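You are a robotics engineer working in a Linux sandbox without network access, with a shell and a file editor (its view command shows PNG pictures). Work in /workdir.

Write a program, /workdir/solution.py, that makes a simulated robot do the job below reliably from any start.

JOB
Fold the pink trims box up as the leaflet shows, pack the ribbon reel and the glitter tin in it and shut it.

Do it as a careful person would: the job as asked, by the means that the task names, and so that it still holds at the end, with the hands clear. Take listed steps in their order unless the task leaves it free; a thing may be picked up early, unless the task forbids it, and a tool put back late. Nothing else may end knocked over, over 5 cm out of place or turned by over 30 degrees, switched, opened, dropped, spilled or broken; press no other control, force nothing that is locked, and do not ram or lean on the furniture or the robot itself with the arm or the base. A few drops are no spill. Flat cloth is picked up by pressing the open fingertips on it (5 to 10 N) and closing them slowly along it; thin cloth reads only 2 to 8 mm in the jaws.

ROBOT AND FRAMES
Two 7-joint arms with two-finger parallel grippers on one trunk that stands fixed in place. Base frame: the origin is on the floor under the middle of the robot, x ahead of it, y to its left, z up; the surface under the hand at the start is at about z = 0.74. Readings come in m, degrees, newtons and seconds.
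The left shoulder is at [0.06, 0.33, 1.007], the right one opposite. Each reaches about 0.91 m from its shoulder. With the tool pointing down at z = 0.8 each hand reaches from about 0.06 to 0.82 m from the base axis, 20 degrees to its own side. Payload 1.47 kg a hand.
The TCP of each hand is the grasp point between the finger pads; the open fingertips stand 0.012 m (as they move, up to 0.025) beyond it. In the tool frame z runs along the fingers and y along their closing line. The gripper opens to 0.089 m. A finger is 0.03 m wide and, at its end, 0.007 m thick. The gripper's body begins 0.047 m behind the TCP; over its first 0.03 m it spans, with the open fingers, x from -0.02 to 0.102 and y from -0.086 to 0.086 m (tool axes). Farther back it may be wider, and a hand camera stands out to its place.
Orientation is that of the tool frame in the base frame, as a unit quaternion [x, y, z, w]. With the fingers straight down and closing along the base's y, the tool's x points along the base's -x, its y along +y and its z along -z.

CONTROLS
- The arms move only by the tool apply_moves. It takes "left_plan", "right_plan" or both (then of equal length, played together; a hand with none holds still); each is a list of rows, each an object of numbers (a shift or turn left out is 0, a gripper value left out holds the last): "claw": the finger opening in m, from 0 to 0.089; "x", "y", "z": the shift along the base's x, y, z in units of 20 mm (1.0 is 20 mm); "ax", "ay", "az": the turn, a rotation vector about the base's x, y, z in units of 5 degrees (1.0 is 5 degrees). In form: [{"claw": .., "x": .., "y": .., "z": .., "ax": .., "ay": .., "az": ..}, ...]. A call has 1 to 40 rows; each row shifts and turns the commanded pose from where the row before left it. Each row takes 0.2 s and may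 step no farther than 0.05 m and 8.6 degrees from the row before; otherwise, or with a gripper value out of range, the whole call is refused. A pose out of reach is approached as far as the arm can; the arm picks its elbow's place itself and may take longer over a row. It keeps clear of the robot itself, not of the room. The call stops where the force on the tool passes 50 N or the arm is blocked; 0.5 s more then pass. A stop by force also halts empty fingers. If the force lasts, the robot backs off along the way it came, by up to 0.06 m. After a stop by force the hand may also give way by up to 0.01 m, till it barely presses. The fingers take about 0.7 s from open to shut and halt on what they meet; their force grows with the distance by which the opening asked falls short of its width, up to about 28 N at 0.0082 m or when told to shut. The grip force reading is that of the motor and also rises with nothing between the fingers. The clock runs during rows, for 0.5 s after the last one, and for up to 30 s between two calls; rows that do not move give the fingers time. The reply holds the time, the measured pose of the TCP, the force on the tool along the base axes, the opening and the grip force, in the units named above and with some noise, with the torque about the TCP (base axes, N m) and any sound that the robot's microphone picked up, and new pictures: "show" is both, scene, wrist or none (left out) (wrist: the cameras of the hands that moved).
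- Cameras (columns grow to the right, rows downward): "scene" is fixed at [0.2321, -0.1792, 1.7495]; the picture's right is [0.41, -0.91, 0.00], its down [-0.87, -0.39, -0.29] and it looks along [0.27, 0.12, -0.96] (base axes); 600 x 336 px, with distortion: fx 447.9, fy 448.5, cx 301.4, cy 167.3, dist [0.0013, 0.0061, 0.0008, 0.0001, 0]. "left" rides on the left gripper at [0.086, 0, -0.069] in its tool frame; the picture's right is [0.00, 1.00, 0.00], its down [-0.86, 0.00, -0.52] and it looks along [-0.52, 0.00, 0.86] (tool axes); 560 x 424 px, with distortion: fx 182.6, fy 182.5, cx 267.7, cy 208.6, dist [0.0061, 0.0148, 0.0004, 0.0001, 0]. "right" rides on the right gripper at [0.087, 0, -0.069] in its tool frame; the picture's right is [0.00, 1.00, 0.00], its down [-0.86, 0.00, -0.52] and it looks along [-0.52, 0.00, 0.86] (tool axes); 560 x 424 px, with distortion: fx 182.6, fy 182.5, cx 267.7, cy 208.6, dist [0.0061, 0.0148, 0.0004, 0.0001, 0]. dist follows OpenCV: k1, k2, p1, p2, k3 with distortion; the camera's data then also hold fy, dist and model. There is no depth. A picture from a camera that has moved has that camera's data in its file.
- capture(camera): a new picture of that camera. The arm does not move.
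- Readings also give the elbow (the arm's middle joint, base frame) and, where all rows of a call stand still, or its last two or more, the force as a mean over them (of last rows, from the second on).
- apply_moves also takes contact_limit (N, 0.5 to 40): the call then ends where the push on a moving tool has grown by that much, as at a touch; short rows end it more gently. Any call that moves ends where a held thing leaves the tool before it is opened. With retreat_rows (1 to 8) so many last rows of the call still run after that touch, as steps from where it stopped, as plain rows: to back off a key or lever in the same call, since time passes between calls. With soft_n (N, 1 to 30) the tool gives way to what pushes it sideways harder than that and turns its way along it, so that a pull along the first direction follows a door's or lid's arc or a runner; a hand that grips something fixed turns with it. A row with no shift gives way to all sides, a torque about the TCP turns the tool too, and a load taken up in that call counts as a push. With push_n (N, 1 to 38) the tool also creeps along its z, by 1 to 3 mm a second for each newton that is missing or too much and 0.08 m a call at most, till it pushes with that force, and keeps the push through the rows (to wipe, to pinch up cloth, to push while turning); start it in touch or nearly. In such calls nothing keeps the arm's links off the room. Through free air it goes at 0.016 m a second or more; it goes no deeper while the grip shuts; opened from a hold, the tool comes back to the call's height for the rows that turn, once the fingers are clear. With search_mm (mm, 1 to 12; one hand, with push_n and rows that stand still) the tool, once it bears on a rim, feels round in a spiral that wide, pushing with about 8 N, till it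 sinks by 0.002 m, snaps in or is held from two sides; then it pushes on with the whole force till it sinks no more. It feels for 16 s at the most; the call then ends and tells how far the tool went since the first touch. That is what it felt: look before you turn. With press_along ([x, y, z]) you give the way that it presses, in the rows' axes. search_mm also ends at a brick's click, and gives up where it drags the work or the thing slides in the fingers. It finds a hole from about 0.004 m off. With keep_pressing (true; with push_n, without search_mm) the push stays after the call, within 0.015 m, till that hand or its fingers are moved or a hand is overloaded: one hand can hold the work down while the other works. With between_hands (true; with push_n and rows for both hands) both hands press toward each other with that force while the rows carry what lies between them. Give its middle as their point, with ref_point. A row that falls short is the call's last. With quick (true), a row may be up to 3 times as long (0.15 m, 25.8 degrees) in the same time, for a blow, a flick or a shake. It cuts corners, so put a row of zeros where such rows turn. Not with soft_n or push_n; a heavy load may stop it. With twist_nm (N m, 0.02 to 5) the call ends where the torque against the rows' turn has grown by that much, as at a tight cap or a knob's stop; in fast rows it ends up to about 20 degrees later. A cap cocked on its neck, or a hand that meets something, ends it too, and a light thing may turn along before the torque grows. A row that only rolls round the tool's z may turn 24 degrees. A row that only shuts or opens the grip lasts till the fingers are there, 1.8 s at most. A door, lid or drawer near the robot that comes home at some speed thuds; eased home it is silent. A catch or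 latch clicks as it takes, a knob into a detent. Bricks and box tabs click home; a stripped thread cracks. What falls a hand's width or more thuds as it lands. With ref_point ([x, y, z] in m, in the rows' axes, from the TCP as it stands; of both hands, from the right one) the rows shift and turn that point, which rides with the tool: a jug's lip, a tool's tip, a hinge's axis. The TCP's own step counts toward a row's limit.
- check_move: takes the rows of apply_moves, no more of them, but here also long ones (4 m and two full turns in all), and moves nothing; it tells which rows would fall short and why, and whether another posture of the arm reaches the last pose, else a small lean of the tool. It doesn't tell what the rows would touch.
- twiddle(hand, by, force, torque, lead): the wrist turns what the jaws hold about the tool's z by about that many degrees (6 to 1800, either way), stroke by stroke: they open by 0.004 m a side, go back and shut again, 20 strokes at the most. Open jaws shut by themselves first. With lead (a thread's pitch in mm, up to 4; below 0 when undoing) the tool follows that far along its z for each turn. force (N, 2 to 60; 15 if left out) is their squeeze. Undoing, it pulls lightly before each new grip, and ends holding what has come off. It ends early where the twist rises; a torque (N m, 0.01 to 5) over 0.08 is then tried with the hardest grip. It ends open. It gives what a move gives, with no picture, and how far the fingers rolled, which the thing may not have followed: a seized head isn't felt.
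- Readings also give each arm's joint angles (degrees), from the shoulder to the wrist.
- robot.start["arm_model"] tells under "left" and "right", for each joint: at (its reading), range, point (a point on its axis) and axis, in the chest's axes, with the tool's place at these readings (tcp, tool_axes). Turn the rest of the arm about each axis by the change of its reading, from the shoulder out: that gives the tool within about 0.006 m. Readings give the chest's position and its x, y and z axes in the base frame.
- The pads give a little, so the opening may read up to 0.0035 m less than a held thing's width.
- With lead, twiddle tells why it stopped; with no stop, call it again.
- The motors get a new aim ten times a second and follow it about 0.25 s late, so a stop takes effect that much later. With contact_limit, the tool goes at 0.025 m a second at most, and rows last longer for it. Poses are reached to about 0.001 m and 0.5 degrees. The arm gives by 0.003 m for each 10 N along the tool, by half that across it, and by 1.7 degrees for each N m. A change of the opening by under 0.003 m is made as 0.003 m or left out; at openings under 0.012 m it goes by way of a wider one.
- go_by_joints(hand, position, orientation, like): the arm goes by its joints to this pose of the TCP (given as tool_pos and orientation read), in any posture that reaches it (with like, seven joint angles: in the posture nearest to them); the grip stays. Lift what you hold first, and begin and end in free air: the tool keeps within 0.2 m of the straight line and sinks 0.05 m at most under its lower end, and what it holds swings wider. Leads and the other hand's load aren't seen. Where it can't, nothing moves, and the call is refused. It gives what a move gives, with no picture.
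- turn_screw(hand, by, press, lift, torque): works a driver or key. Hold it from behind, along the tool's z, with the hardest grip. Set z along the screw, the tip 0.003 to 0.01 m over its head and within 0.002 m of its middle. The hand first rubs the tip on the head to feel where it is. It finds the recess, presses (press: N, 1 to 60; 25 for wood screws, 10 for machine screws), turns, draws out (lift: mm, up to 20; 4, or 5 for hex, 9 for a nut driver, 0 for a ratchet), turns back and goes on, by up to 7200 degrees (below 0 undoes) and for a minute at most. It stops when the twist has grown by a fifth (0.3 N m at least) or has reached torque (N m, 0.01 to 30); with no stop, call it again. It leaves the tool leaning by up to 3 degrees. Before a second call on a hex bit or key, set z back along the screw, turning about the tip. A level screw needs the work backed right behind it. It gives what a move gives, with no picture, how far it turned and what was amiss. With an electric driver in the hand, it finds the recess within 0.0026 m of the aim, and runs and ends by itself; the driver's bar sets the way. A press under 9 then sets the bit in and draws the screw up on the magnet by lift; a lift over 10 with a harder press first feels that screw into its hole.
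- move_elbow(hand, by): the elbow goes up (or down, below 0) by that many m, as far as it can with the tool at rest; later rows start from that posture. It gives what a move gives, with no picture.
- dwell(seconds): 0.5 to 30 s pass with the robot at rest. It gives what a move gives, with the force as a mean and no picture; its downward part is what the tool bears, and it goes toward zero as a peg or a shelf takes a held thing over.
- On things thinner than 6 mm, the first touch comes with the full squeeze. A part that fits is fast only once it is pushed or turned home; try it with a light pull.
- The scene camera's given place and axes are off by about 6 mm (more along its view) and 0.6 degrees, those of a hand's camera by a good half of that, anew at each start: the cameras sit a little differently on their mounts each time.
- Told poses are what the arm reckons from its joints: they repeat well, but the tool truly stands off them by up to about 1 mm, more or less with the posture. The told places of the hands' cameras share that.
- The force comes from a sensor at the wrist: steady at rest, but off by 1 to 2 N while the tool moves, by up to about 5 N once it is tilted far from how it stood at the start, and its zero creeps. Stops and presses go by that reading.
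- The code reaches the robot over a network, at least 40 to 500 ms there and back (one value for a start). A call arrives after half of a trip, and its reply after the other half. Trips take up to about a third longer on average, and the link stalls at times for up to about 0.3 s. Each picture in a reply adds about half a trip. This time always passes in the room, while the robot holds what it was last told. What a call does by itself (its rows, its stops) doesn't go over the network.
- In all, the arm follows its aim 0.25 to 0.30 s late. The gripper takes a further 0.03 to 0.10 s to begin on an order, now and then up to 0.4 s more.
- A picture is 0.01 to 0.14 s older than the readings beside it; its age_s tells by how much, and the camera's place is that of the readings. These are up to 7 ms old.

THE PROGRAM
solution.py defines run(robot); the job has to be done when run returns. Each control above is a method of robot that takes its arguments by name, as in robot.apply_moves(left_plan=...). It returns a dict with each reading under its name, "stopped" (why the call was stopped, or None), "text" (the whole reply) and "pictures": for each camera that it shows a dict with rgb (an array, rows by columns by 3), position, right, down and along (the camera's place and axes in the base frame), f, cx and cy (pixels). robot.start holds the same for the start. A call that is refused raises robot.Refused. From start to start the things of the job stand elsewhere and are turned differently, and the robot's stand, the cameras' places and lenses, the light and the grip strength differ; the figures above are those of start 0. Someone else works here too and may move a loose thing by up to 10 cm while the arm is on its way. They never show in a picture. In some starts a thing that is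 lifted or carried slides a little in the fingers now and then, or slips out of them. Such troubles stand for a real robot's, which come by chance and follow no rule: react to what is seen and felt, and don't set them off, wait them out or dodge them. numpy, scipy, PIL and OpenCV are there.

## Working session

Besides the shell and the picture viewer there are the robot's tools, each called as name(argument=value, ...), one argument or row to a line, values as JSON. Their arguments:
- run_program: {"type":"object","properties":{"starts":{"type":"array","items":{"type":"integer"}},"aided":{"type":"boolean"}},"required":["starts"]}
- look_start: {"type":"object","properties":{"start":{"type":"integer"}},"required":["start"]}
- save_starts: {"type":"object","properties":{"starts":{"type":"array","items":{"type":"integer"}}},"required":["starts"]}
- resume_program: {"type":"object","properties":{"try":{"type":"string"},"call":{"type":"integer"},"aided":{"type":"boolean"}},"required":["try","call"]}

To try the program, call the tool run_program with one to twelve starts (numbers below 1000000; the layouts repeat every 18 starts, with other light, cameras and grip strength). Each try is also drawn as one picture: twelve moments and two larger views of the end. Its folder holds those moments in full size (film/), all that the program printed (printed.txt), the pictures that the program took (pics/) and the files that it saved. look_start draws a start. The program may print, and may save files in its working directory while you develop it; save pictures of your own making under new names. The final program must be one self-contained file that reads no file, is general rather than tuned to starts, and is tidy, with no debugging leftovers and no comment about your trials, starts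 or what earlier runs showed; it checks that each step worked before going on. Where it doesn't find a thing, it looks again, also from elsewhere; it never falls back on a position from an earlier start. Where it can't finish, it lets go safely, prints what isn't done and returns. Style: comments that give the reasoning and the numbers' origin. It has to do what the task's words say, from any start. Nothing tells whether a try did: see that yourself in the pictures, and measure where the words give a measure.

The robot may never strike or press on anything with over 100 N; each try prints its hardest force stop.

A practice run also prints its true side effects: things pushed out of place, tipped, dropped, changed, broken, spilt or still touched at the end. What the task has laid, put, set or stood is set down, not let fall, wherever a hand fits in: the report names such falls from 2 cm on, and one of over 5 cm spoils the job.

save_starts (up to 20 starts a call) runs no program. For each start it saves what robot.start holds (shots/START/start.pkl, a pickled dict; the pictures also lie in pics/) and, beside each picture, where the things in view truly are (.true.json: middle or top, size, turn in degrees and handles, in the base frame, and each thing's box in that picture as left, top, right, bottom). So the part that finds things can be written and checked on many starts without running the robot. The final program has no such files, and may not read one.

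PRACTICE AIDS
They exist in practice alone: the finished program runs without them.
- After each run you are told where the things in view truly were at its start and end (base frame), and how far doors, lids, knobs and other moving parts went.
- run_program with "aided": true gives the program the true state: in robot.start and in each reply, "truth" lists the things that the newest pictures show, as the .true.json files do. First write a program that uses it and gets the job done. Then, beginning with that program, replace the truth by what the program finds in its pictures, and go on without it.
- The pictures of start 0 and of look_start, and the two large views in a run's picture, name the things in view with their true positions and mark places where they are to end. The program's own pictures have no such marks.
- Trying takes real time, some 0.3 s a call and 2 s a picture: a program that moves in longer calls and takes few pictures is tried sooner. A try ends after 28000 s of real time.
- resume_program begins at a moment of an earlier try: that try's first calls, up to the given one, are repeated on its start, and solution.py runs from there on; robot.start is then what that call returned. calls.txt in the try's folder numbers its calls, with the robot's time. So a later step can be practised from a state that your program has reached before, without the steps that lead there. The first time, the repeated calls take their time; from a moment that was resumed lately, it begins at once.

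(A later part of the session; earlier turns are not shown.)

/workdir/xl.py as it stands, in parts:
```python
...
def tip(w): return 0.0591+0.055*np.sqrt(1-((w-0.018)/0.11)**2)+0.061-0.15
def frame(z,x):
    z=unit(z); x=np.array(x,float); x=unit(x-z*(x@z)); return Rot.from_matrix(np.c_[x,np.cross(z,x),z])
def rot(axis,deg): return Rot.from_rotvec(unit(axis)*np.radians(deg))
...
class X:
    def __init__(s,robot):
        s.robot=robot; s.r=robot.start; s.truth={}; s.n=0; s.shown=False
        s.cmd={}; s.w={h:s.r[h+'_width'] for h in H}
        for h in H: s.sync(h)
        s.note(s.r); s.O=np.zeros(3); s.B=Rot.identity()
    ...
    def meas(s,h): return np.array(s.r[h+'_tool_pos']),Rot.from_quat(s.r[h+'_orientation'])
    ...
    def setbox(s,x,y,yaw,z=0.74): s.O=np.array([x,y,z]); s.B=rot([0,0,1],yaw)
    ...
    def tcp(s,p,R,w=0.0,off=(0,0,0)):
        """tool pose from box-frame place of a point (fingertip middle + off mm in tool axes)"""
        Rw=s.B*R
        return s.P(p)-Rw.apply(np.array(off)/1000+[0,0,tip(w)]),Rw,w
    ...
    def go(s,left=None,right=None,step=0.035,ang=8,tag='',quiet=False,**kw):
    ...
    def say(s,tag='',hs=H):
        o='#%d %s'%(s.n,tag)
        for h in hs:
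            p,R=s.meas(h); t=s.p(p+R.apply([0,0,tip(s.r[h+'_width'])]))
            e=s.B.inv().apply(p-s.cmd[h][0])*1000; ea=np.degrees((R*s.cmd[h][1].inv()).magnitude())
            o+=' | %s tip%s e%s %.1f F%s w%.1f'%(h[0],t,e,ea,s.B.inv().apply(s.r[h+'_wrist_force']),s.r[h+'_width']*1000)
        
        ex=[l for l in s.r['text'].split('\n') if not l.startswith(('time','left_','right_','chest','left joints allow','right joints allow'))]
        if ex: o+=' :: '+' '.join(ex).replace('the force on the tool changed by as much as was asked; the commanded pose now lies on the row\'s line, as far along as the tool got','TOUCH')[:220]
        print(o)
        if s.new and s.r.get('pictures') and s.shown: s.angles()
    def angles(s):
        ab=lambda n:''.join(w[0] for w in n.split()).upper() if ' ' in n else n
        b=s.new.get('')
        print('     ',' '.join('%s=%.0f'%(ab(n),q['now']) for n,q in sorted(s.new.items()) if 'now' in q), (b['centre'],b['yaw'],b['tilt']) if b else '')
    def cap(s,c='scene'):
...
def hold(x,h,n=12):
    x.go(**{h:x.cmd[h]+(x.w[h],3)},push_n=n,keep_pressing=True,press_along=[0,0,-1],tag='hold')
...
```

resume_program(
  try="005_start0",
  call=7,
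  aided=true,
)

```text
start 0: the program ran to its end; ended at 39 s after 16 calls; force stops 0; side effects: trims box is still touched; picture: runs/012_start0/film.png
truly, at the start (base frame, m): pink trims box middle [0.537, -0.191, 0.741], turned 168.0 degrees; ribbon reel middle [0.443, 0.145, 0.755], turned -130.0 degrees; pink trims box inside top [0.536, -0.193, 0.743], turned 168.0 degrees; glitter tin middle [0.512, 0.087, 0.754], turned -130.0 degrees; pink trims box left lid wing middle [0.6, -0.404, 0.741], turned to 0.0 degrees (shut 90.0, open 0.0); pink trims box lid middle [0.496, -0.378, 0.741], turned to 0.0 degrees (shut 90.0, open 0.0); pink trims box back wall middle [0.516, -0.287, 0.741], turned to -0.0 degrees (shut 90.0, open 0.0); pink trims box left back ear middle [0.631, -0.312, 0.741], turned to 0.0 degrees (shut 90.0, open 0.0); pink trims box lid flap middle [0.477, -0.465, 0.741], turned to 0.0 degrees (shut 90.0, open 0.0); pink trims box right lid wing middle [0.391, -0.359, 0.741], turned to 0.0 degrees (shut 90.0, open 0.0); pink trims box left side middle [0.652, -0.217, 0.741], turned to -0.0 degrees (shut 90.0, open 0.0); ribbon board middle [0.477, 0.116, 0.743], turned -130.0 degrees; pink trims box right back ear middle [0.4, -0.262, 0.741], turned to 0.0 degrees (shut 90.0, open 0.0); pink trims box right side middle [0.421, -0.166, 0.741], turned to -0.0 degrees (shut 90.0, open 0.0); trims box leaflet middle [0.807, -0.179, 0.873], turned -92.0 degrees; pink trims box right front ear middle [0.442, -0.071, 0.741], turned to -0.0 degrees (shut 90.0, open 0.0)
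truly, at the end (base frame, m): pink trims box middle [0.54, -0.194, 0.741], turned 168.0 degrees; ribbon reel middle [0.443, 0.145, 0.755], turned -130.0 degrees; pink trims box inside top [0.54, -0.196, 0.743], turned 168.0 degrees; glitter tin middle [0.512, 0.087, 0.754], turned -130.0 degrees; pink trims box front wall middle [0.561, -0.098, 0.741], turned to 0.0 degrees (shut 90.0, open 0.0); pink trims box right side middle [0.424, -0.169, 0.742], turned to 0.5 degrees (shut 90.0, open 0.0); pink trims box wall top middle [0.567, -0.069, 0.742], turned to -0.0 degrees (shut 90.0, open 0.0); pink trims box right back ear middle [0.404, -0.265, 0.742], turned to 0.1 degrees (shut 90.0, open 0.0); pink trims box left front ear middle [0.676, -0.124, 0.742], turned to 0.0 degrees (shut 90.0, open 0.0); pink trims box left side middle [0.655, -0.219, 0.742], turned to 0.0 degrees (shut 90.0, open 0.0); pink trims box inner wall middle [0.573, -0.04, 0.742], turned to -0.0 degrees (shut 90.0, open 0.0); pink trims box right front ear middle [0.445, -0.074, 0.742], turned to 0.0 degrees (shut 90.0, open 0.0); pink trims box back wall middle [0.519, -0.29, 0.741], turned to 0.0 degrees (shut 90.0, open 0.0); pink trims box left back ear middle [0.635, -0.315, 0.742], turned to 0.0 degrees (shut 90.0, open 0.0); pink trims box right lid wing middle [0.394, -0.362, 0.742], turned to 0.0 degrees (shut 90.0, open 0.0); pink trims box lid middle [0.499, -0.381, 0.742], turned to -0.0 degrees (shut 90.0, open 0.0)
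truly, parts that move: pink trims box left lid wing turns from 90 (shut) to 0 (open) degrees: 0 at the start, 0 to 0 on the way, 0 at the end; pink trims box lid turns from 90 (shut) to 0 (open) degrees: 0 at the start, 0 to 0 on the way, -0 at the end; pink trims box back wall turns from 90 (shut) to 0 (open) degrees: -0 at the start, -0 to -0 on the way, 0 at the end; pink trims box left back ear turns from 90 (shut) to 0 (open) degrees: 0 at the start, 0 to 0 on the way, 0 at the end; pink trims box lid flap turns from 90 (shut) to 0 (open) degrees: 0 at the start, 0 to 0 on the way, 0 at the end; pink trims box right lid wing turns from 90 (shut) to 0 (open) degrees: 0 at the start, 0 to 0 on the way, 0 at the end; pink trims box left side turns from 90 (shut) to 0 (open) degrees: -0 at the start, -0 to -0 on the way, 0 at the end; pink trims box right back ear turns from 90 (shut) to 0 (open) degrees: 0 at the start, 0 to 0.1 on the way, 0.1 at the end
#1  | r tip[135.   39.5  23.3] e[-0.4 -0.5 -0.2] 0.3 F[0.3 0.3 0.4] w40.0
#2 hold | l tip[-32.8 -38.7   3.5] e[-0.9  0.4 -0.5] 0.3 F[ 5.7 -3.8 18.2] w0.0
#3  | r tip[130.3  39.2   9.1] e[ 0.1 -0.8  0.6] 0.3 F[-0.1  0.2  0. ] w40.0
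#4 touch | r tip[130.6  39.5   4.8] e[ 0.3 -0.5  4.3] 0.2 F[-0.3  0.4  0.3] w40.0 :: stopped in row 7 (right hand): TOUCH
#5  | r tip[128.   39.7   4.7] e[-0.3 -0.3  0. ] 0.2 F[ 0.5 -0.4  1.7] w40.0
#6  | r tip[123.4  40.1   4.7] e[0.1 0.1 0. ] 0.2 F[ 0.5 -0.2  0.4] w40.0
#7  | r tip[120.9  39.9   4.7] e[ 2.9 -0.1  0.1] 0.5 F[5.7 0.  5.7] w41.1
#8  | r tip[120.5  40.2   4.7] e[ 2.5  0.2 -1.7] 0.4 F[4.5 0.6 1.5] w40.7
#9  | r tip[119.6  41.1   6. ] e[ 1.7  1.1 -2.2] 0.4 F[ 2.9  0.6 -0.4] w40.5
      BW=0 FW=0 IW=-0 LBE=0 LFE=0 LS=0 lid=-0 RBE=0 RFE=0 RLW=0 RS=2 WT=-0 ([0.54, -0.194, 0.741], 168.0, 0)
#10  | r tip[119.5  40.9   8.4] e[ 1.7  0.9 -1.7] 0.2 F[ 2.6  1.  -0.4] w40.5
#11  | r tip[117.1  40.5  13.3] e[-0.3  0.5 -0.5] 0.2 F[ 0.3 -0.1  0.2] w40.0
      BW=0 FW=0 IW=-0 LBE=0 LFE=0 LS=0 lid=-0 RBE=0 RFE=0 RLW=0 RS=0 WT=-0 ([0.54, -0.194, 0.741], 168.0, 0)
#12  | r tip[116.   40.5  18.1] e[-0.6  0.5 -0.2] 0.2 F[-0.1 -0.1  0.3] w40.0
#13  | r tip[115.5  39.7  21.9] e[ 0.1 -0.3 -0.9] 0.2 F[-0.1  0.3 -0.2] w40.0
      BW=0 FW=0 IW=-0 LBE=0 LFE=0 LS=0 lid=-0 RBE=0 RFE=0 RLW=0 RS=0 WT=-0 ([0.54, -0.194, 0.741], 168.0, 0)
#14  | r tip[111.4  40.   30.3] e[-0.7  0.  -0.9] 0.2 F[-0.2 -0.4  0. ] w40.0
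#15  | r tip[107.2  40.1  38.3] e[-0.2  0.2 -0.6] 0.2 F[ 0.  -0.1  0.2] w40.0
      BW=0 FW=0 IW=-0 LBE=0 LFE=0 LS=0 lid=-0 RBE=0 RFE=0 RLW=0 RS=0 WT=-0 ([0.54, -0.194, 0.741], 168.0, 0)
#16  | r tip[145.1  40.4  38.4] e[-0.2  0.4 -0.1] 0.2 F[0.5 0.  0.1] w40.0
      BW=0 FW=0 IW=-0 LBE=0 LFE=0 LS=0 lid=-0 RBE=0 RFE=0 RLW=0 RS=0 WT=-0 ([0.54, -0.194, 0.741], 168.0, 0)
```

```bash
cd /workdir; cat > solution.py <<'EOF'
import sys,os; sys.path.insert(0,'/workdir')
from xl import *
def run(robot):
    x=X(robot); x.setbox(0.537,-0.191,167.6); x.w={'left':0,'right':0.04}
    R0=frame([0,0,-1],[0,1,0])   # tool y = +u
    w=0.04
    def T(u,z,a): return x.tcp([u,40,z],rot([0,1,0],a)*R0,w,(0,20,0))
    x.go(right=T(148,1.2,10))
    x.go(right=T(142,1.2,10))
    d=list(x.B.apply([-1,0,0]))
    x.go(right=x.cmd['right']+(w,6),push_n=9,press_along=d,keep_pressing=True)
    for i in range(9):
        p,R=x.cmd['right']
        x.go(right=[(p+[0,0,0.002 if i<5 else 0.005],R,w,2),(p+[0,0,0.002 if i<5 else 0.005],R,w,3)],push_n=9,press_along=d,keep_pressing=True,show='wrist')
        if abs(x.r['right_wrist_force'][0])<2: break
    x.say()
    x.go(right=T(165,35,10),show='wrist')
EOF
```

```text
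(no output)
```

resume_program(
  try="012_start0",
  call=11,
  aided=true,
)

```text
start 0: the program ran to its end; ended at 43 s after 11 calls; force stops 0; side effects: trims box is still touched; picture: runs/013_start0/film.png
truly, at the start (base frame, m): pink trims box middle [0.537, -0.191, 0.741], turned 168.0 degrees; ribbon reel middle [0.443, 0.145, 0.755], turned -130.0 degrees; pink trims box inside top [0.536, -0.193, 0.743], turned 168.0 degrees; glitter tin middle [0.512, 0.087, 0.754], turned -130.0 degrees; pink trims box left lid wing middle [0.6, -0.404, 0.741], turned to 0.0 degrees (shut 90.0, open 0.0); pink trims box lid middle [0.496, -0.378, 0.741], turned to 0.0 degrees (shut 90.0, open 0.0); pink trims box back wall middle [0.516, -0.287, 0.741], turned to -0.0 degrees (shut 90.0, open 0.0); pink trims box left back ear middle [0.631, -0.312, 0.741], turned to 0.0 degrees (shut 90.0, open 0.0); pink trims box lid flap middle [0.477, -0.465, 0.741], turned to 0.0 degrees (shut 90.0, open 0.0); pink trims box right lid wing middle [0.391, -0.359, 0.741], turned to 0.0 degrees (shut 90.0, open 0.0); pink trims box left side middle [0.652, -0.217, 0.741], turned to -0.0 degrees (shut 90.0, open 0.0); ribbon board middle [0.477, 0.116, 0.743], turned -130.0 degrees; pink trims box right back ear middle [0.4, -0.262, 0.741], turned to 0.0 degrees (shut 90.0, open 0.0); pink trims box right side middle [0.421, -0.166, 0.741], turned to -0.0 degrees (shut 90.0, open 0.0); trims box leaflet middle [0.807, -0.179, 0.873], turned -92.0 degrees; pink trims box right front ear middle [0.442, -0.071, 0.741], turned to -0.0 degrees (shut 90.0, open 0.0)
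truly, at the end (base frame, m): pink trims box middle [0.545, -0.195, 0.741], turned 169.0 degrees; ribbon reel middle [0.443, 0.145, 0.755], turned -130.0 degrees; pink trims box inside top [0.544, -0.197, 0.743], turned 169.0 degrees; glitter tin middle [0.512, 0.087, 0.754], turned -130.0 degrees; pink trims box front wall middle [0.564, -0.099, 0.742], turned to 0.0 degrees (shut 90.0, open 0.0); pink trims box right side middle [0.429, -0.171, 0.741], turned to 0.0 degrees (shut 90.0, open 0.0); pink trims box wall top middle [0.57, -0.069, 0.742], turned to -0.0 degrees (shut 90.0, open 0.0); pink trims box right back ear middle [0.41, -0.267, 0.742], turned to 0.1 degrees (shut 90.0, open 0.0); pink trims box left front ear middle [0.68, -0.123, 0.742], turned to 0.1 degrees (shut 90.0, open 0.0); pink trims box left side middle [0.66, -0.218, 0.742], turned to 0.1 degrees (shut 90.0, open 0.0); pink trims box inner wall middle [0.576, -0.041, 0.742], turned to -0.0 degrees (shut 90.0, open 0.0); pink trims box right front ear middle [0.448, -0.076, 0.742], turned to 0.0 degrees (shut 90.0, open 0.0); pink trims box back wall middle [0.525, -0.291, 0.741], turned to 0.0 degrees (shut 90.0, open 0.0); pink trims box left back ear middle [0.641, -0.314, 0.742], turned to 0.0 degrees (shut 90.0, open 0.0); pink trims box right lid wing middle [0.401, -0.364, 0.742], turned to 0.0 degrees (shut 90.0, open 0.0); trims box leaflet middle [0.807, -0.179, 0.873], turned -92.0 degrees
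truly, parts that move: pink trims box left lid wing turns from 90 (shut) to 0 (open) degrees: 0 at the start, 0 to 0 on the way, 0 at the end; pink trims box lid turns from 90 (shut) to 0 (open) degrees: 0 at the start, 0 to 0 on the way, -0 at the end; pink trims box back wall turns from 90 (shut) to 0 (open) degrees: -0 at the start, -0 to -0 on the way, 0 at the end; pink trims box left back ear turns from 90 (shut) to 0 (open) degrees: 0 at the start, 0 to 0 on the way, 0 at the end; pink trims box lid flap turns from 90 (shut) to 0 (open) degrees: 0 at the start, 0 to 0 on the way, 0 at the end; pink trims box right lid wing turns from 90 (shut) to 0 (open) degrees: 0 at the start, 0 to 0 on the way, 0 at the end; pink trims box left side turns from 90 (shut) to 0 (open) degrees: -0 at the start, -0 to 0.1 on the way, 0.1 at the end; pink trims box right back ear turns from 90 (shut) to 0 (open) degrees: 0 at the start, 0 to 0.1 on the way, 0.1 at the end
#1  | r tip[127.8  39.8   5.3] e[-0.6 -0.1  0.6] 0.2 F[ 0.1 -0.2  0.1] w40.0
#2  | r tip[122.5  40.4   4.9] e[0.1 0.4 0.2] 0.2 F[0.4 0.1 0.3] w40.0
#3  | r tip[118.4  40.7   4.7] e[-4.3  0.7 -0.1] 0.7 F[8.2 2.9 5.4] w41.6
#4  | r tip[116.6  41.2   4.8] e[-1.7  0.4 -1.8] 0.1 F[7.  1.6 0.3] w41.1
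      BW=0 FW=0 IW=-0 LBE=0 LFE=0 LS=0 lid=-0 RBE=0 RFE=0 RLW=0 RS=0 WT=-0 ([0.542, -0.195, 0.741], 168.0, 0)
#5  | r tip[115.   41.7   6. ] e[-1.6  0.5 -0.8] 0.1 F[7.8 1.7 0.5] w41.1
      BW=0 FW=0 IW=-0 LBE=0 LFE=0 LS=0 lid=-0 RBE=0 RFE=0 RLW=0 RS=2 WT=-0 ([0.543, -0.195, 0.741], 168.0, 0)
#6  | r tip[114.2  42.3   7.5] e[-0.8  0.5 -0.6] 0.1 F[8.2 2.4 0. ] w41.6
      BW=0 FW=0 IW=-0 LBE=0 LFE=0 LS=0 lid=-0 RBE=0 RFE=0 RLW=0 RS=3 WT=-0 ([0.544, -0.195, 0.741], 168.0, 0)
#7  | r tip[113.8  42.3   9.8] e[-0.4  0.   0.3] 0.1 F[ 8.4  2.5 -0.2] w41.6
      BW=0 FW=0 IW=-0 LBE=0 LFE=0 LS=0 lid=-0 RBE=0 RFE=0 RLW=0 RS=6 WT=-0 ([0.544, -0.195, 0.741], 168.0, 0)
#8  | r tip[113.3  42.1  11. ] e[-0.6 -0.2 -0.8] 0.3 F[9.5 3.9 0.3] w41.6
      BW=0 FW=0 IW=-0 LBE=0 LFE=0 LS=0 lid=-0 RBE=0 RFE=0 RLW=0 RS=7 WT=-0 ([0.544, -0.195, 0.741], 168.0, 0)
#9  | r tip[112.3  42.1  16.6] e[-1.  -0.   0.6] 0.0 F[ 8.7  2.5 -0.2] w41.6
      BW=0 FW=0 IW=-0 LBE=0 LFE=0 LS=0 lid=-0 RBE=0 RFE=0 RLW=0 RS=13 WT=-0 ([0.545, -0.195, 0.741], 169.0, 0)
#10  | r tip[98.1 40.3 25. ] e[-13.8  -1.6   3.5] 1.1 F[ 0.  -0.2  0.2] w40.0
      BW=0 FW=0 IW=-0 LBE=0 LFE=0 LS=0 lid=-0 RBE=0 RFE=0 RLW=0 RS=0 WT=-0 ([0.545, -0.195, 0.741], 169.0, 0)
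#10  | l tip[-38.6 -38.8   3.7] e[-5.3 -0.2  0. ] 0.8 F[-1.7 -1.2 19.9] w0.0 | r tip[98.1 40.3 25. ] e[0. 0. 0.] 0.0 F[ 0.  -0.2  0.2] w40.0
      BW=0 FW=0 IW=-0 LBE=0 LFE=0 LS=0 lid=-0 RBE=0 RFE=0 RLW=0 RS=0 WT=-0 ([0.545, -0.195, 0.741], 169.0, 0)
#11  | r tip[140.3  40.3  38. ] e[-5.   0.4 -0.5] 0.2 F[-0.4  0.   0.8] w40.0
      BW=0 FW=0 IW=-0 LBE=0 LFE=0 LS=0 RBE=0 RFE=0 RLW=0 RS=0 WT=-0 ([0.545, -0.195, 0.741], 169.0, 0)
```

```bash
cd /workdir; cat > solution.py <<'EOF'
import sys,os; sys.path.insert(0,'/workdir')
from xl import *
def run(robot):
    x=X(robot); x.setbox(0.537,-0.191,167.6); x.w={'left':0,'right':0.04}
    R0=frame([0,0,-1],[0,1,0])   # tool y = +u
    w=0.04
    def T(u,z,a): return x.tcp([u,40,z],rot([0,1,0],a)*R0,w,(0,20,0))
    hold(x,'left',35)
    x.go(right=T(148,0.5,4))
    x.go(right=T(140,0.5,4))
    d=list(x.B.apply([-1,0,0]))
    x.go(right=x.cmd['right']+(w,6),push_n=16,press_along=d,keep_pressing=True)
    for i in range(8):
        p,R=x.cmd['right']
        x.go(right=[(p+[0,0,0.005],R,w,2),(p+[0,0,0.005],R,w,3)],push_n=16,press_along=d,keep_pressing=True,show='wrist')
        if abs(x.r['right_wrist_force'][0])<2: break
    x.say()
    x.go(right=T(165,35,10),show='wrist',step=0.003)
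EOF
```

```text
(no output)
```

resume_program(
  try="012_start0",
  call=11,
  aided=true,
)

```text
start 0: the program ran to its end; ended at 36 s after 6 calls; force stops 0; side effects: trims box is still touched; picture: runs/014_start0/film.png
truly, at the start (base frame, m): pink trims box middle [0.537, -0.191, 0.741], turned 168.0 degrees; ribbon reel middle [0.443, 0.145, 0.755], turned -130.0 degrees; pink trims box inside top [0.536, -0.193, 0.743], turned 168.0 degrees; glitter tin middle [0.512, 0.087, 0.754], turned -130.0 degrees; pink trims box left lid wing middle [0.6, -0.404, 0.741], turned to 0.0 degrees (shut 90.0, open 0.0); pink trims box lid middle [0.496, -0.378, 0.741], turned to 0.0 degrees (shut 90.0, open 0.0); pink trims box back wall middle [0.516, -0.287, 0.741], turned to -0.0 degrees (shut 90.0, open 0.0); pink trims box left back ear middle [0.631, -0.312, 0.741], turned to 0.0 degrees (shut 90.0, open 0.0); pink trims box lid flap middle [0.477, -0.465, 0.741], turned to 0.0 degrees (shut 90.0, open 0.0); pink trims box right lid wing middle [0.391, -0.359, 0.741], turned to 0.0 degrees (shut 90.0, open 0.0); pink trims box left side middle [0.652, -0.217, 0.741], turned to -0.0 degrees (shut 90.0, open 0.0); ribbon board middle [0.477, 0.116, 0.743], turned -130.0 degrees; pink trims box right back ear middle [0.4, -0.262, 0.741], turned to 0.0 degrees (shut 90.0, open 0.0); pink trims box right side middle [0.421, -0.166, 0.741], turned to -0.0 degrees (shut 90.0, open 0.0); trims box leaflet middle [0.807, -0.179, 0.873], turned -92.0 degrees; pink trims box right front ear middle [0.442, -0.071, 0.741], turned to -0.0 degrees (shut 90.0, open 0.0)
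truly, at the end (base frame, m): pink trims box middle [0.546, -0.197, 0.741], turned 168.0 degrees; ribbon reel middle [0.443, 0.145, 0.755], turned -130.0 degrees; pink trims box inside top [0.545, -0.199, 0.743], turned 168.0 degrees; glitter tin middle [0.512, 0.087, 0.754], turned -130.0 degrees; pink trims box front wall middle [0.566, -0.101, 0.741], turned to 0.0 degrees (shut 90.0, open 0.0); pink trims box right side middle [0.43, -0.173, 0.742], turned to 1.3 degrees (shut 90.0, open 0.0); pink trims box wall top middle [0.572, -0.072, 0.742], turned to -0.0 degrees (shut 90.0, open 0.0); pink trims box right back ear middle [0.41, -0.268, 0.742], turned to 0.1 degrees (shut 90.0, open 0.0); pink trims box left front ear middle [0.681, -0.126, 0.742], turned to 0.0 degrees (shut 90.0, open 0.0); pink trims box left side middle [0.661, -0.221, 0.741], turned to 0.0 degrees (shut 90.0, open 0.0); pink trims box inner wall middle [0.578, -0.043, 0.742], turned to -0.0 degrees (shut 90.0, open 0.0); pink trims box right front ear middle [0.45, -0.077, 0.742], turned to 0.0 degrees (shut 90.0, open 0.0); pink trims box back wall middle [0.525, -0.293, 0.741], turned to 0.0 degrees (shut 90.0, open 0.0); pink trims box left back ear middle [0.641, -0.317, 0.742], turned to 0.0 degrees (shut 90.0, open 0.0); pink trims box right lid wing middle [0.401, -0.365, 0.742], turned to 0.0 degrees (shut 90.0, open 0.0); trims box leaflet middle [0.807, -0.179, 0.873], turned -92.0 degrees
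truly, parts that move: pink trims box left lid wing turns from 90 (shut) to 0 (open) degrees: 0 at the start, 0 to 0 on the way, 0 at the end; pink trims box lid turns from 90 (shut) to 0 (open) degrees: 0 at the start, 0 to 0 on the way, -0 at the end; pink trims box back wall turns from 90 (shut) to 0 (open) degrees: -0 at the start, -0 to -0 on the way, 0 at the end; pink trims box left back ear turns from 90 (shut) to 0 (open) degrees: 0 at the start, 0 to 0 on the way, 0 at the end; pink trims box lid flap turns from 90 (shut) to 0 (open) degrees: 0 at the start, 0 to 0 on the way, 0 at the end; pink trims box right lid wing turns from 90 (shut) to 0 (open) degrees: 0 at the start, 0 to 0 on the way, 0 at the end; pink trims box left side turns from 90 (shut) to 0 (open) degrees: -0 at the start, -0 to -0 on the way, 0 at the end; pink trims box right back ear turns from 90 (shut) to 0 (open) degrees: 0 at the start, 0 to 0.1 on the way, 0.1 at the end
#1 hold | l tip[-34.9 -37.7   3.2] e[-1.9  0.8 -0.5] 0.5 F[10.3 -7.1 32.1] w0.0
#2  | r tip[127.7  39.7   2.2] e[-0.2 -0.3  0.3] 0.3 F[ 1.2 -0.   1.8] w40.0
#3  | r tip[119.6  40.6   2.1] e[-0.4  0.6  0.2] 0.2 F[ 1.7 -0.1  2.8] w40.5
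#4  | r tip[115.2  41.3   1.7] e[-5.3  1.3 -0.5] 0.9 F[14.2  2.6  9.6] w42.9
#5  | r tip[113.6  42.7   2.5] e[-1.6  1.3 -3.8] 0.3 F[1.  0.3 0.3] w40.0 :: stopped in row 5 (right hand): the held thing left the tool; the commanded pose is now the measured one
      BW=0 FW=0 IW=-0 LBE=0 LFE=0 LS=0 lid=-0 RBE=0 RFE=0 RLW=0 RS=1 WT=-0 ([0.545, -0.197, 0.741], 168.0, 0)
#5  | l tip[-40.4 -37.    3.4] e[-5.1  0.5  0.1] 0.9 F[ 2.  -3.2 32.8] w0.0 | r tip[113.6  42.7   2.5] e[0. 0. 0.] 0.0 F[1.  0.3 0.3] w40.0 :: stopped in row 5 (right hand): the held thing left the tool; the commanded pose is now the measured one
      BW=0 FW=0 IW=-0 LBE=0 LFE=0 LS=0 lid=-0 RBE=0 RFE=0 RLW=0 RS=1 WT=-0 ([0.545, -0.197, 0.741], 168.0, 0)
#6  | r tip[144.9  39.8  38.5] e[-0.4 -0.3  0. ] 0.2 F[ 0.4 -0.   0.4] w40.0
      BW=0 FW=0 IW=-0 LBE=0 LFE=0 LS=0 RBE=0 RFE=0 RLW=0 RS=1 WT=-0 ([0.546, -0.197, 0.741], 168.0, 0)
```

```bash
cd /workdir; cat > solution.py <<'EOF'
import sys,os; sys.path.insert(0,'/workdir')
from xl import *
def run(robot):
    x=X(robot); x.setbox(0.5455,-0.197,167.8); x.w={'left':0,'right':0.04}
    R0=frame([0,0,-1],[0,1,0])   # tool y = +u
    w=0.04
    def T(u,z,a): return x.tcp([u,40,z],rot([0,1,0],a)*R0,w,(0,20,0))
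    x.go(right=T(150,0.2,6))
    x.go(right=T(145,0.2,6))
    u0=145-53.5
    def arc(a,al,d=3): r=np.radians(a); return T(u0+(53.5-d)*np.cos(r)+1.5*np.sin(r),0.2+(53.5)*np.sin(r),al)+(2,)
    for a,al in ((0,6),(3,15),(6,25),(10,30),(15,30),(20,30),(30,30),(40,30)):
        x.go(right=arc(a,al),show='wrist')
    x.go(right=T(165,15,30),show='wrist',step=0.004)
EOF
```

```text
(no output)
```

resume_program(
  try="014_start0",
  call=16,
  aided=true,
)

```text
start 0: the program ran to its end; ended at 50 s after 11 calls; force stops 0; side effects: trims box is still touched; picture: runs/015_start0/film.png
truly, at the start (base frame, m): pink trims box middle [0.537, -0.191, 0.741], turned 168.0 degrees; ribbon reel middle [0.443, 0.145, 0.755], turned -130.0 degrees; pink trims box inside top [0.536, -0.193, 0.743], turned 168.0 degrees; glitter tin middle [0.512, 0.087, 0.754], turned -130.0 degrees; pink trims box left lid wing middle [0.6, -0.404, 0.741], turned to 0.0 degrees (shut 90.0, open 0.0); pink trims box lid middle [0.496, -0.378, 0.741], turned to 0.0 degrees (shut 90.0, open 0.0); pink trims box back wall middle [0.516, -0.287, 0.741], turned to -0.0 degrees (shut 90.0, open 0.0); pink trims box left back ear middle [0.631, -0.312, 0.741], turned to 0.0 degrees (shut 90.0, open 0.0); pink trims box lid flap middle [0.477, -0.465, 0.741], turned to 0.0 degrees (shut 90.0, open 0.0); pink trims box right lid wing middle [0.391, -0.359, 0.741], turned to 0.0 degrees (shut 90.0, open 0.0); pink trims box left side middle [0.652, -0.217, 0.741], turned to -0.0 degrees (shut 90.0, open 0.0); ribbon board middle [0.477, 0.116, 0.743], turned -130.0 degrees; pink trims box right back ear middle [0.4, -0.262, 0.741], turned to 0.0 degrees (shut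 90.0, open 0.0); pink trims box right side middle [0.421, -0.166, 0.741], turned to -0.0 degrees (shut 90.0, open 0.0); trims box leaflet middle [0.807, -0.179, 0.873], turned -92.0 degrees; pink trims box right front ear middle [0.442, -0.071, 0.741], turned to -0.0 degrees (shut 90.0, open 0.0)
truly, at the end (base frame, m): pink trims box middle [0.546, -0.197, 0.741], turned 168.0 degrees; ribbon reel middle [0.443, 0.145, 0.755], turned -130.0 degrees; pink trims box inside top [0.545, -0.199, 0.743], turned 168.0 degrees; glitter tin middle [0.512, 0.087, 0.754], turned -130.0 degrees; pink trims box front wall middle [0.566, -0.101, 0.742], turned to 0.1 degrees (shut 90.0, open 0.0); pink trims box right side middle [0.43, -0.173, 0.741], turned to 0.0 degrees (shut 90.0, open 0.0); pink trims box right back ear middle [0.41, -0.268, 0.742], turned to 0.1 degrees (shut 90.0, open 0.0); pink trims box wall top middle [0.572, -0.072, 0.742], turned to -0.0 degrees (shut 90.0, open 0.0); pink trims box left front ear middle [0.681, -0.126, 0.742], turned to 0.0 degrees (shut 90.0, open 0.0); pink trims box left side middle [0.661, -0.221, 0.741], turned to 0.1 degrees (shut 90.0, open 0.0); pink trims box inner wall middle [0.578, -0.043, 0.742], turned to -0.0 degrees (shut 90.0, open 0.0); pink trims box right front ear middle [0.45, -0.077, 0.742], turned to 0.0 degrees (shut 90.0, open 0.0); pink trims box back wall middle [0.525, -0.293, 0.741], turned to 0.0 degrees (shut 90.0, open 0.0); pink trims box right lid wing middle [0.401, -0.365, 0.742], turned to 0.0 degrees (shut 90.0, open 0.0); pink trims box left back ear middle [0.641, -0.317, 0.742], turned to 0.0 degrees (shut 90.0, open 0.0); trims box leaflet middle [0.807, -0.179, 0.873], turned -92.0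 degrees
truly, parts that move: pink trims box left lid wing turns from 90 (shut) to 0 (open) degrees: 0 at the start, 0 to 0 on the way, 0 at the end; pink trims box lid turns from 90 (shut) to 0 (open) degrees: 0 at the start, 0 to 0 on the way, -0 at the end; pink trims box back wall turns from 90 (shut) to 0 (open) degrees: -0 at the start, -0 to -0 on the way, 0 at the end; pink trims box left back ear turns from 90 (shut) to 0 (open) degrees: 0 at the start, 0 to 0 on the way, 0 at the end; pink trims box lid flap turns from 90 (shut) to 0 (open) degrees: 0 at the start, 0 to 0 on the way, 0 at the end; pink trims box right lid wing turns from 90 (shut) to 0 (open) degrees: 0 at the start, 0 to 0 on the way, 0 at the end; pink trims box left side turns from 90 (shut) to 0 (open) degrees: -0 at the start, -0 to 0.1 on the way, 0.1 at the end; pink trims box right back ear turns from 90 (shut) to 0 (open) degrees: 0 at the start, 0 to 0.1 on the way, 0.1 at the end
#1  | r tip[129.   39.9   3.1] e[-1.1 -0.1  0.8] 0.2 F[-0.6 -1.1  1.9] w40.0
#2  | r tip[125.3  40.2   3.1] e[0.1 0.2 0.8] 0.2 F[ 1.3 -0.2  3. ] w40.5
#3  | r tip[123.1  39.8   3. ] e[ 0.9 -0.2  0.7] 0.2 F[ 2.8 -0.8  3.7] w40.5
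      BW=0 FW=0 IW=-0 LBE=0 LFE=0 LS=0 lid=-0 RBE=0 RFE=0 RLW=0 RS=1 WT=-0 ([0.546, -0.197, 0.741], 168.0, 0)
#4  | r tip[123.1  39.9   7.1] e[ 0.4 -0.1 -1.1] 0.2 F[ 2.7 -1.2  0.3] w40.5
      BW=0 FW=0 IW=-0 LBE=0 LFE=0 LS=0 lid=-0 RBE=0 RFE=0 RLW=0 RS=2 WT=-0 ([0.546, -0.197, 0.741], 168.0, 0)
#5  | r tip[123.8  39.7  14. ] e[ 0.  -0.2 -0.3] 0.2 F[ 4.5 -0.5  0. ] w40.7
      BW=0 FW=0 IW=-0 LBE=0 LFE=0 LS=0 lid=-0 RBE=0 RFE=0 RLW=0 RS=4 WT=-0 ([0.546, -0.197, 0.741], 168.0, 0)
#6  | r tip[124.3  39.7  19.7] e[ 0.  -0.4  0.1] 0.2 F[ 4.5  0.1 -0.9] w40.7
      BW=0 FW=0 IW=-0 LBE=0 LFE=0 LS=0 lid=-0 RBE=0 RFE=0 RLW=0 RS=7 WT=-0 ([0.546, -0.197, 0.741], 168.0, 0)
#7  | r tip[122.1  39.9  24.3] e[-1.2 -0.2  0.3] 0.2 F[ 0.3 -0.1  0. ] w40.0
      BW=0 FW=0 IW=-0 LBE=0 LFE=0 LS=0 lid=-0 RBE=0 RFE=0 RLW=0 RS=0 WT=-0 ([0.546, -0.197, 0.741], 168.0, 0)
#8  | r tip[121.3  39.4  27.9] e[-0.8 -0.6 -0.6] 0.2 F[0.  0.  0.1] w40.0
      BW=0 FW=0 IW=-0 LBE=0 LFE=0 LS=0 lid=-0 RBE=0 RFE=0 RLW=0 RS=0 WT=-0 ([0.546, -0.197, 0.741], 168.0, 0)
#9  | r tip[117.9  39.5  36.1] e[-0.8 -0.6 -0.8] 0.2 F[ 0.3  0.2 -0.2] w40.0
      BW=0 FW=0 IW=-0 LBE=0 LFE=0 LS=0 lid=-0 RBE=0 RFE=0 RLW=0 RS=0 WT=-0 ([0.546, -0.197, 0.741], 168.0, 0)
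#10  | r tip[112.8  40.   43.7] e[-1.1 -0.  -0.9] 0.2 F[-0.1  0.1  0.1] w40.0
      BW=0 FW=0 IW=-0 LBE=0 LFE=0 LS=0 lid=-0 RBE=0 RFE=0 RLW=0 RS=0 WT=-0 ([0.546, -0.197, 0.741], 168.0, 0)
#11  | r tip[146.3  40.3  23.7] e[-1.4  0.2 -1.3] 0.3 F[ 0.2 -0.7  0.2] w40.0
      BW=0 FW=0 IW=-0 LBE=0 LFE=0 LS=0 RBE=0 RFE=0 RLW=0 RS=0 WT=-0 ([0.546, -0.197, 0.741], 168.0, 0)
```

```bash
cd /workdir; cat >> xl.py <<'EOF'

PIV={'':(0,0),'left side':(-91.5,0),'right side':(91.5,0),'back wall':(0,71.5),'front wall':(0,-71.5),'inside':(0,2)}
FLAT={'lid':(0,124.8),'lid flap':(0,257.8),'wall top':(0,-124.3),'inner wall':(0,-131.5)}
def locate(x,flat=True):
    A=[];Bp=[]
    D=dict(PIV); 
    if flat: D.update(FLAT)
    for n,p in D.items():
        if n in x.new:
            q=x.new[n]; c=q.get('pivot') or q.get('centre') or q.get('top')
            if n in FLAT and c[2]>0.744: continue
            A.append(p); Bp.append(c[:2])
    A=np.array(A)/1000; Bp=np.array(Bp)
    a=(A-A.mean(0))@[1,1j]; b=(Bp-Bp.mean(0))@[1,1j]; th=np.angle((b*a.conj()).sum())
    o=Bp.mean(0)@[1,1j]-np.exp(1j*th)*(A.mean(0)@[1,1j])
    x.setbox(o.real,o.imag,np.degrees(th))
EOF
python3 - <<'EOF'
s=open('/workdir/xl.py').read()
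s=s.replace("""' '.join('%s=%.0f'%(ab(n),q['now']) for n,q in sorted(s.new.items()) if 'now' in q)""","""' '.join('%s=%.0f'%(ab(n),q['now']) for n,q in sorted(s.new.items()) if abs(q.get('now',0))>0.5)""")
s=s.replace("(b['centre'],b['yaw'],b['tilt']) if b else '')","(b['centre'],b['yaw'],b['tilt']) if b and s.full else '')").replace("s.shown=False","s.shown=False; s.full=False")
s=s.replace("""        print(o)
""","""        print(o,end='' if s.new and s.shown else '\\n')
""").replace("if s.new and s.r.get('pictures') and s.shown: s.angles()","if s.new and s.shown: s.angles(); s.shown=False").replace("print('     ',","print('  ',")
open('/workdir/xl.py','w').write(s)
EOF
cat > solution.py <<'EOF'
import sys,os; sys.path.insert(0,'/workdir')
from xl import *
def run(robot):
    x=X(robot); x.setbox(0.537,-0.191,167.6); x.w={'left':0,'right':0}
    R0=frame([0,0,-1],[1,0,0])
    hold(x,'left',35)
    def T(u,z,a): return x.tcp([u,-0+40,z],rot([0,1,0],a)*R0,0,(-15,0,0))
    for lean,follow,N in ((-8,1,7),(0,0,16)):
        x.go(right=T(155,10,lean),show='wrist'); locate(x)
        x.go(right=T(152,0.4,lean))
        x.go(right=T(144,0.4,lean))
        d=list(x.B.apply([-1,0,0]))
        x.go(right=x.cmd['right']+(0,8),push_n=N,press_along=d,keep_pressing=True)
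        for i in range(9):
            p,R=x.meas('right'); c=x.p(p+R.apply([-0.015,0,tip(0)]))
            q=T(c[0]-i*0.4,c[2]+5,lean-follow*5.3*(i+1))
            x.go(right=[q+(2,),q+(2,)],push_n=N,press_along=d,keep_pressing=True,show='wrist')
            if abs(x.r['right_wrist_force'][0])<2: break
        x.go(right=T(165,35,0),show='wrist',step=0.003)
EOF
```

```text
(no output)
```

resume_program(
  try="008_start0",
  call=9,
  aided=true,
)

```text
start 0: the program ran to its end; ended at 49 s after 13 calls; force stops 1, the hardest at 50 N; side effects: trims box is still touched; picture: runs/016_start0/film.png
truly, at the start (base frame, m): pink trims box middle [0.537, -0.191, 0.741], turned 168.0 degrees; ribbon reel middle [0.443, 0.145, 0.755], turned -130.0 degrees; pink trims box inside top [0.536, -0.193, 0.743], turned 168.0 degrees; glitter tin middle [0.512, 0.087, 0.754], turned -130.0 degrees; pink trims box left lid wing middle [0.6, -0.404, 0.741], turned to 0.0 degrees (shut 90.0, open 0.0); pink trims box lid middle [0.496, -0.378, 0.741], turned to 0.0 degrees (shut 90.0, open 0.0); pink trims box back wall middle [0.516, -0.287, 0.741], turned to -0.0 degrees (shut 90.0, open 0.0); pink trims box left back ear middle [0.631, -0.312, 0.741], turned to 0.0 degrees (shut 90.0, open 0.0); pink trims box lid flap middle [0.477, -0.465, 0.741], turned to 0.0 degrees (shut 90.0, open 0.0); pink trims box right lid wing middle [0.391, -0.359, 0.741], turned to 0.0 degrees (shut 90.0, open 0.0); pink trims box left side middle [0.652, -0.217, 0.741], turned to -0.0 degrees (shut 90.0, open 0.0); ribbon board middle [0.477, 0.116, 0.743], turned -130.0 degrees; pink trims box right back ear middle [0.4, -0.262, 0.741], turned to 0.0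 degrees (shut 90.0, open 0.0); pink trims box right side middle [0.421, -0.166, 0.741], turned to -0.0 degrees (shut 90.0, open 0.0); trims box leaflet middle [0.807, -0.179, 0.873], turned -92.0 degrees; pink trims box right front ear middle [0.442, -0.071, 0.741], turned to -0.0 degrees (shut 90.0, open 0.0)
truly, at the end (base frame, m): pink trims box middle [0.547, -0.198, 0.741], turned 169.0 degrees; ribbon reel middle [0.443, 0.145, 0.755], turned -130.0 degrees; pink trims box inside top [0.547, -0.2, 0.743], turned 169.0 degrees; glitter tin middle [0.512, 0.087, 0.754], turned -130.0 degrees; pink trims box front wall middle [0.567, -0.102, 0.742], turned to 0.1 degrees (shut 90.0, open 0.0); pink trims box wall top middle [0.573, -0.073, 0.742], turned to -0.0 degrees (shut 90.0, open 0.0); pink trims box right side middle [0.431, -0.175, 0.742], turned to 1.2 degrees (shut 90.0, open 0.0); pink trims box left front ear middle [0.682, -0.126, 0.742], turned to 0.1 degrees (shut 90.0, open 0.0); pink trims box left side middle [0.663, -0.222, 0.742], turned to 0.1 degrees (shut 90.0, open 0.0); pink trims box right back ear middle [0.412, -0.271, 0.742], turned to 0.0 degrees (shut 90.0, open 0.0); pink trims box inner wall middle [0.579, -0.044, 0.742], turned to -0.0 degrees (shut 90.0, open 0.0); pink trims box back wall middle [0.528, -0.295, 0.741], turned to 0.0 degrees (shut 90.0, open 0.0); pink trims box right front ear middle [0.451, -0.079, 0.742], turned to 0.0 degrees (shut 90.0, open 0.0); pink trims box left back ear middle [0.643, -0.318, 0.742], turned to 0.0 degrees (shut 90.0, open 0.0); pink trims box right lid wing middle [0.404, -0.368, 0.742], turned to 0.0 degrees (shut 90.0, open 0.0); trims box leaflet middle [0.807, -0.179, 0.873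], turned -92.0 degrees
truly, parts that move: pink trims box left lid wing turns from 90 (shut) to 0 (open) degrees: 0 at the start, 0 to 0 on the way, 0 at the end; pink trims box lid turns from 90 (shut) to 0 (open) degrees: 0 at the start, 0 to 0 on the way, -0 at the end; pink trims box back wall turns from 90 (shut) to 0 (open) degrees: -0 at the start, -0 to -0 on the way, 0 at the end; pink trims box left back ear turns from 90 (shut) to 0 (open) degrees: 0 at the start, 0 to 0 on the way, 0 at the end; pink trims box lid flap turns from 90 (shut) to 0 (open) degrees: 0 at the start, 0 to 0 on the way, 0 at the end; pink trims box right lid wing turns from 90 (shut) to 0 (open) degrees: 0 at the start, 0 to 0 on the way, 0 at the end; pink trims box left side turns from 90 (shut) to 0 (open) degrees: -0 at the start, -0 to 0.1 on the way, 0.1 at the end; pink trims box right back ear turns from 90 (shut) to 0 (open) degrees: 0 at the start, 0 to 0 on the way, 0 at the end
#1 hold | l tip[-34.1 -38.1   3.2] e[-1.9  0.8 -0.9] 0.6 F[10.3 -6.7 31. ] w0.0
#2  | r tip[170.3  39.9  12.3] e[ 0.5 -0.1  0.2] 0.1 F[ 0.2 -0.1  0.1] w0.0    
#3  | r tip[167.8  39.9   2.5] e[ 0.9 -0.1 -0. ] 0.2 F[-0.1  0.4  0.1] w0.0
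#4  | r tip[159.   39.7   2.6] e[ 0.1 -0.3  0.1] 0.2 F[1.  0.6 2.1] w0.0
#5  | r tip[157.8  40.1   2.4] e[-1.2  0.1 -0.1] 0.4 F[6.3 1.  5.2] w0.0
#6  | r tip[152.7  39.3   8.7] e[-4.8 -0.7  0. ] 0.3 F[ 0.3 -0.2 -0.4] w0.0    
#7  | r tip[174.4  41.1  35.5] e[-5.6  1.2  0.5] 0.2 F[-0.1 -0.1 -0.2] w0.0    
#8  | r tip[165.   40.5  10. ] e[-5.   0.5  0. ] 0.2 F[-0.1 -0.2  0.1] w0.0    
#9  | r tip[162.5  40.1   0.2] e[-4.6  0.1 -0.2] 0.3 F[-0.4 -0.1  0.7] w0.0
#10  | r tip[158.6  41.2   0.7] e[-0.6  1.2  0.3] 0.5 F[11.  -0.2  7.5] w0.0
#11  | r tip[155.7  42.3   0.5] e[-3.7  2.2  0.1] 0.8 F[15.1  1.   9.3] w0.0
#12  | r tip[152.6  43.9   1.3] e[-3.2  3.7 -4. ] 0.7 F[-0.1  0.2 -0.2] w0.0 :: stops so far: 1, the hardest at 50 N stopped in row 4 (left hand): the force on the tool passed its limit at 50 N (the readings are from after the stop); the commanded pose is now the measured one   RS=1 
#13  | r tip[179.5  39.6  34.5] e[-0.4 -0.4 -0.5] 0.3 F[0.1 0.  0. ] w0.0 :: stops so far: 1, the hardest at 50 N   RS=1
```

```bash
cd /workdir; cat > solution.py <<'EOF'
import sys,os; sys.path.insert(0,'/workdir')
from xl import *
def run(robot):
    x=X(robot); x.setbox(0.537,-0.191,167.6); x.w={'left':0,'right':0.04}
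    R0=frame([0,0,-1],[0,1,0])   # tool y = +u, tool x=+v
    w=0.089
    # reference: inner tip corner of the outer finger at tool x=+15 (v larger)
    def T(u,z,lean,roll,yaw,cx=15): return x.tcp([u,55 if cx>0 else 25,z],rot([0,0,1],yaw)*rot([0,1,0],lean)*rot([1,0,0],roll)*R0,w,(cx,44.45,0))
    x.go(right=T(155,10,6,0,4),show='wrist'); locate(x)
    x.go(right=T(150,1.0,6,0,4))
    x.go(right=T(139,1.0,6,0,4)+(3,))
    x.go(right=T(139,7.5,6,10,4)+(3,),show='wrist')
    x.go(right=T(139,1.5,6,10,-5,-15)+(3,),show='wrist')
    x.go(right=T(139,3,25,10,-5,-15)+(3,),show='wrist')
    x.go(right=T(137,5,40,5,0,-15)+(3,),show='wrist')
    for u,z in ((132,10),(125,18),(115,24)):
        x.go(right=T(u,z,40,0,0,-15)+(3,),show='wrist')
    x.go(right=T(160,10,40,0,0,-15)+(8,),show='wrist')
EOF
```

```text
(no output)
```

resume_program(
  try="012_start0",
  call=11,
  aided=true,
)

```text
start 0: the program ran to its end; ended at 42 s after 11 calls; force stops 0; side effects: trims box is still touched; picture: runs/017_start0/film.png
truly, at the start (base frame, m): pink trims box middle [0.537, -0.191, 0.741], turned 168.0 degrees; ribbon reel middle [0.443, 0.145, 0.755], turned -130.0 degrees; pink trims box inside top [0.536, -0.193, 0.743], turned 168.0 degrees; glitter tin middle [0.512, 0.087, 0.754], turned -130.0 degrees; pink trims box left lid wing middle [0.6, -0.404, 0.741], turned to 0.0 degrees (shut 90.0, open 0.0); pink trims box lid middle [0.496, -0.378, 0.741], turned to 0.0 degrees (shut 90.0, open 0.0); pink trims box back wall middle [0.516, -0.287, 0.741], turned to -0.0 degrees (shut 90.0, open 0.0); pink trims box left back ear middle [0.631, -0.312, 0.741], turned to 0.0 degrees (shut 90.0, open 0.0); pink trims box lid flap middle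 [0.477, -0.465, 0.741], turned to 0.0 degrees (shut 90.0, open 0.0); pink trims box right lid wing middle [0.391, -0.359, 0.741], turned to 0.0 degrees (shut 90.0, open 0.0); pink trims box left side middle [0.652, -0.217, 0.741], turned to -0.0 degrees (shut 90.0, open 0.0); ribbon board middle [0.477, 0.116, 0.743], turned -130.0 degrees; pink trims box right back ear middle [0.4, -0.262, 0.741], turned to 0.0 degrees (shut 90.0, open 0.0); pink trims box right side middle [0.421, -0.166, 0.741], turned to -0.0 degrees (shut 90.0, open 0.0); trims box leaflet middle [0.807, -0.179, 0.873], turned -92.0 degrees; pink trims box right front ear middle [0.442, -0.071, 0.741], turned to -0.0 degrees (shut 90.0, open 0.0)
truly, at the end (base frame, m): pink trims box middle [0.543, -0.196, 0.741], turned 169.0 degrees; ribbon reel middle [0.443, 0.145, 0.755], turned -130.0 degrees; pink trims box inside top [0.543, -0.198, 0.743], turned 169.0 degrees; glitter tin middle [0.512, 0.087, 0.754], turned -130.0 degrees; pink trims box right side middle [0.429, -0.174, 0.75], turned to 17.5 degrees (shut 90.0, open 0.0); pink trims box front wall middle [0.562, -0.1, 0.741], turned to 0.0 degrees (shut 90.0, open 0.0); pink trims box right back ear middle [0.41, -0.27, 0.749], turned to 0.1 degrees (shut 90.0, open 0.0); pink trims box wall top middle [0.568, -0.07, 0.742], turned to -0.0 degrees (shut 90.0, open 0.0); pink trims box left front ear middle [0.678, -0.123, 0.742], turned to 0.0 degrees (shut 90.0, open 0.0); pink trims box left side middle [0.66, -0.218, 0.742], turned to 0.0 degrees (shut 90.0, open 0.0); pink trims box inner wall middle [0.573, -0.041, 0.742], turned to -0.0 degrees (shut 90.0, open 0.0); pink trims box right front ear middle [0.447, -0.078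, 0.749], turned to 0.0 degrees (shut 90.0, open 0.0); pink trims box back wall middle [0.525, -0.293, 0.741], turned to 0.0 degrees (shut 90.0, open 0.0); pink trims box right lid wing middle [0.402, -0.367, 0.742], turned to 0.0 degrees (shut 90.0, open 0.0); pink trims box left back ear middle [0.641, -0.314, 0.742], turned to 0.0 degrees (shut 90.0, open 0.0); pink trims box lid middle [0.507, -0.384, 0.742], turned to -0.0 degrees (shut 90.0, open 0.0)
truly, parts that move: pink trims box left lid wing turns from 90 (shut) to 0 (open) degrees: 0 at the start, 0 to 0 on the way, 0 at the end; pink trims box lid turns from 90 (shut) to 0 (open) degrees: 0 at the start, 0 to 0 on the way, -0 at the end; pink trims box back wall turns from 90 (shut) to 0 (open) degrees: -0 at the start, -0 to -0 on the way, 0 at the end; pink trims box left back ear turns from 90 (shut) to 0 (open) degrees: 0 at the start, 0 to 0 on the way, 0 at the end; pink trims box lid flap turns from 90 (shut) to 0 (open) degrees: 0 at the start, 0 to 0 on the way, 0 at the end; pink trims box right lid wing turns from 90 (shut) to 0 (open) degrees: 0 at the start, 0 to 0 on the way, 0 at the end; pink trims box left side turns from 90 (shut) to 0 (open) degrees: -0 at the start, -0 to -0 on the way, 0 at the end; pink trims box right back ear turns from 90 (shut) to 0 (open) degrees: 0 at the start, 0 to 0.1 on the way, 0.1 at the end
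#1  | r tip[111.8  36.8  14.1] e[-0.1 -0.1 -0.3] 0.2 F[-0.1 -0.4  0.2] w88.4    
#2  | r tip[106.   37.3   5.6] e[-1.   0.4  0.2] 0.2 F[-0.1  0.1  0.3] w88.4
#3  | r tip[98.7 37.9  5.1] e[ 2.6  1.  -0.5] 0.6 F[5.8 1.1 2.7] w88.9
#4  | r tip[97.5 38.   7.8] e[ 1.7  0.8 -1.7] 0.4 F[ 3.8  1.2 -0.5] w88.9   RS=5 
#5  | r tip[98.4 44.6  8. ] e[ 1.8  1.  -0.7] 0.5 F[ 4.1 -1.  -0.1] w88.9   RS=4 
#6  | r tip[101.7  43.   23.5] e[ 0.5 -0.1 -0.6] 0.5 F[4.4 0.3 0.5] w88.9   RS=5 
#7  | r tip[104.3  39.3  34.9] e[ 0.5 -0.5  0.4] 0.5 F[ 2.6 -0.  -1.4] w88.9   RS=8 
#8  | r tip[99.9 40.4 37.8] e[ 2.   0.4 -0.7] 0.2 F[ 6.1  1.7 -1.3] w88.9   RS=14 
#9  | r tip[92.5 40.8 45.7] e[ 1.5  0.8 -0.8] 0.1 F[ 5.4  0.6 -1.2] w88.9   RS=26 
#10  | r tip[81.3 39.6 52.5] e[ 0.4 -0.4 -0. ] 0.2 F[ 4.1  0.1 -0.6] w88.9   RS=41 
#11  | r tip[125.1  39.8  38.1] e[-0.7 -0.2 -0.2] 0.1 F[0.1 0.2 0.4] w88.4   RS=18
```

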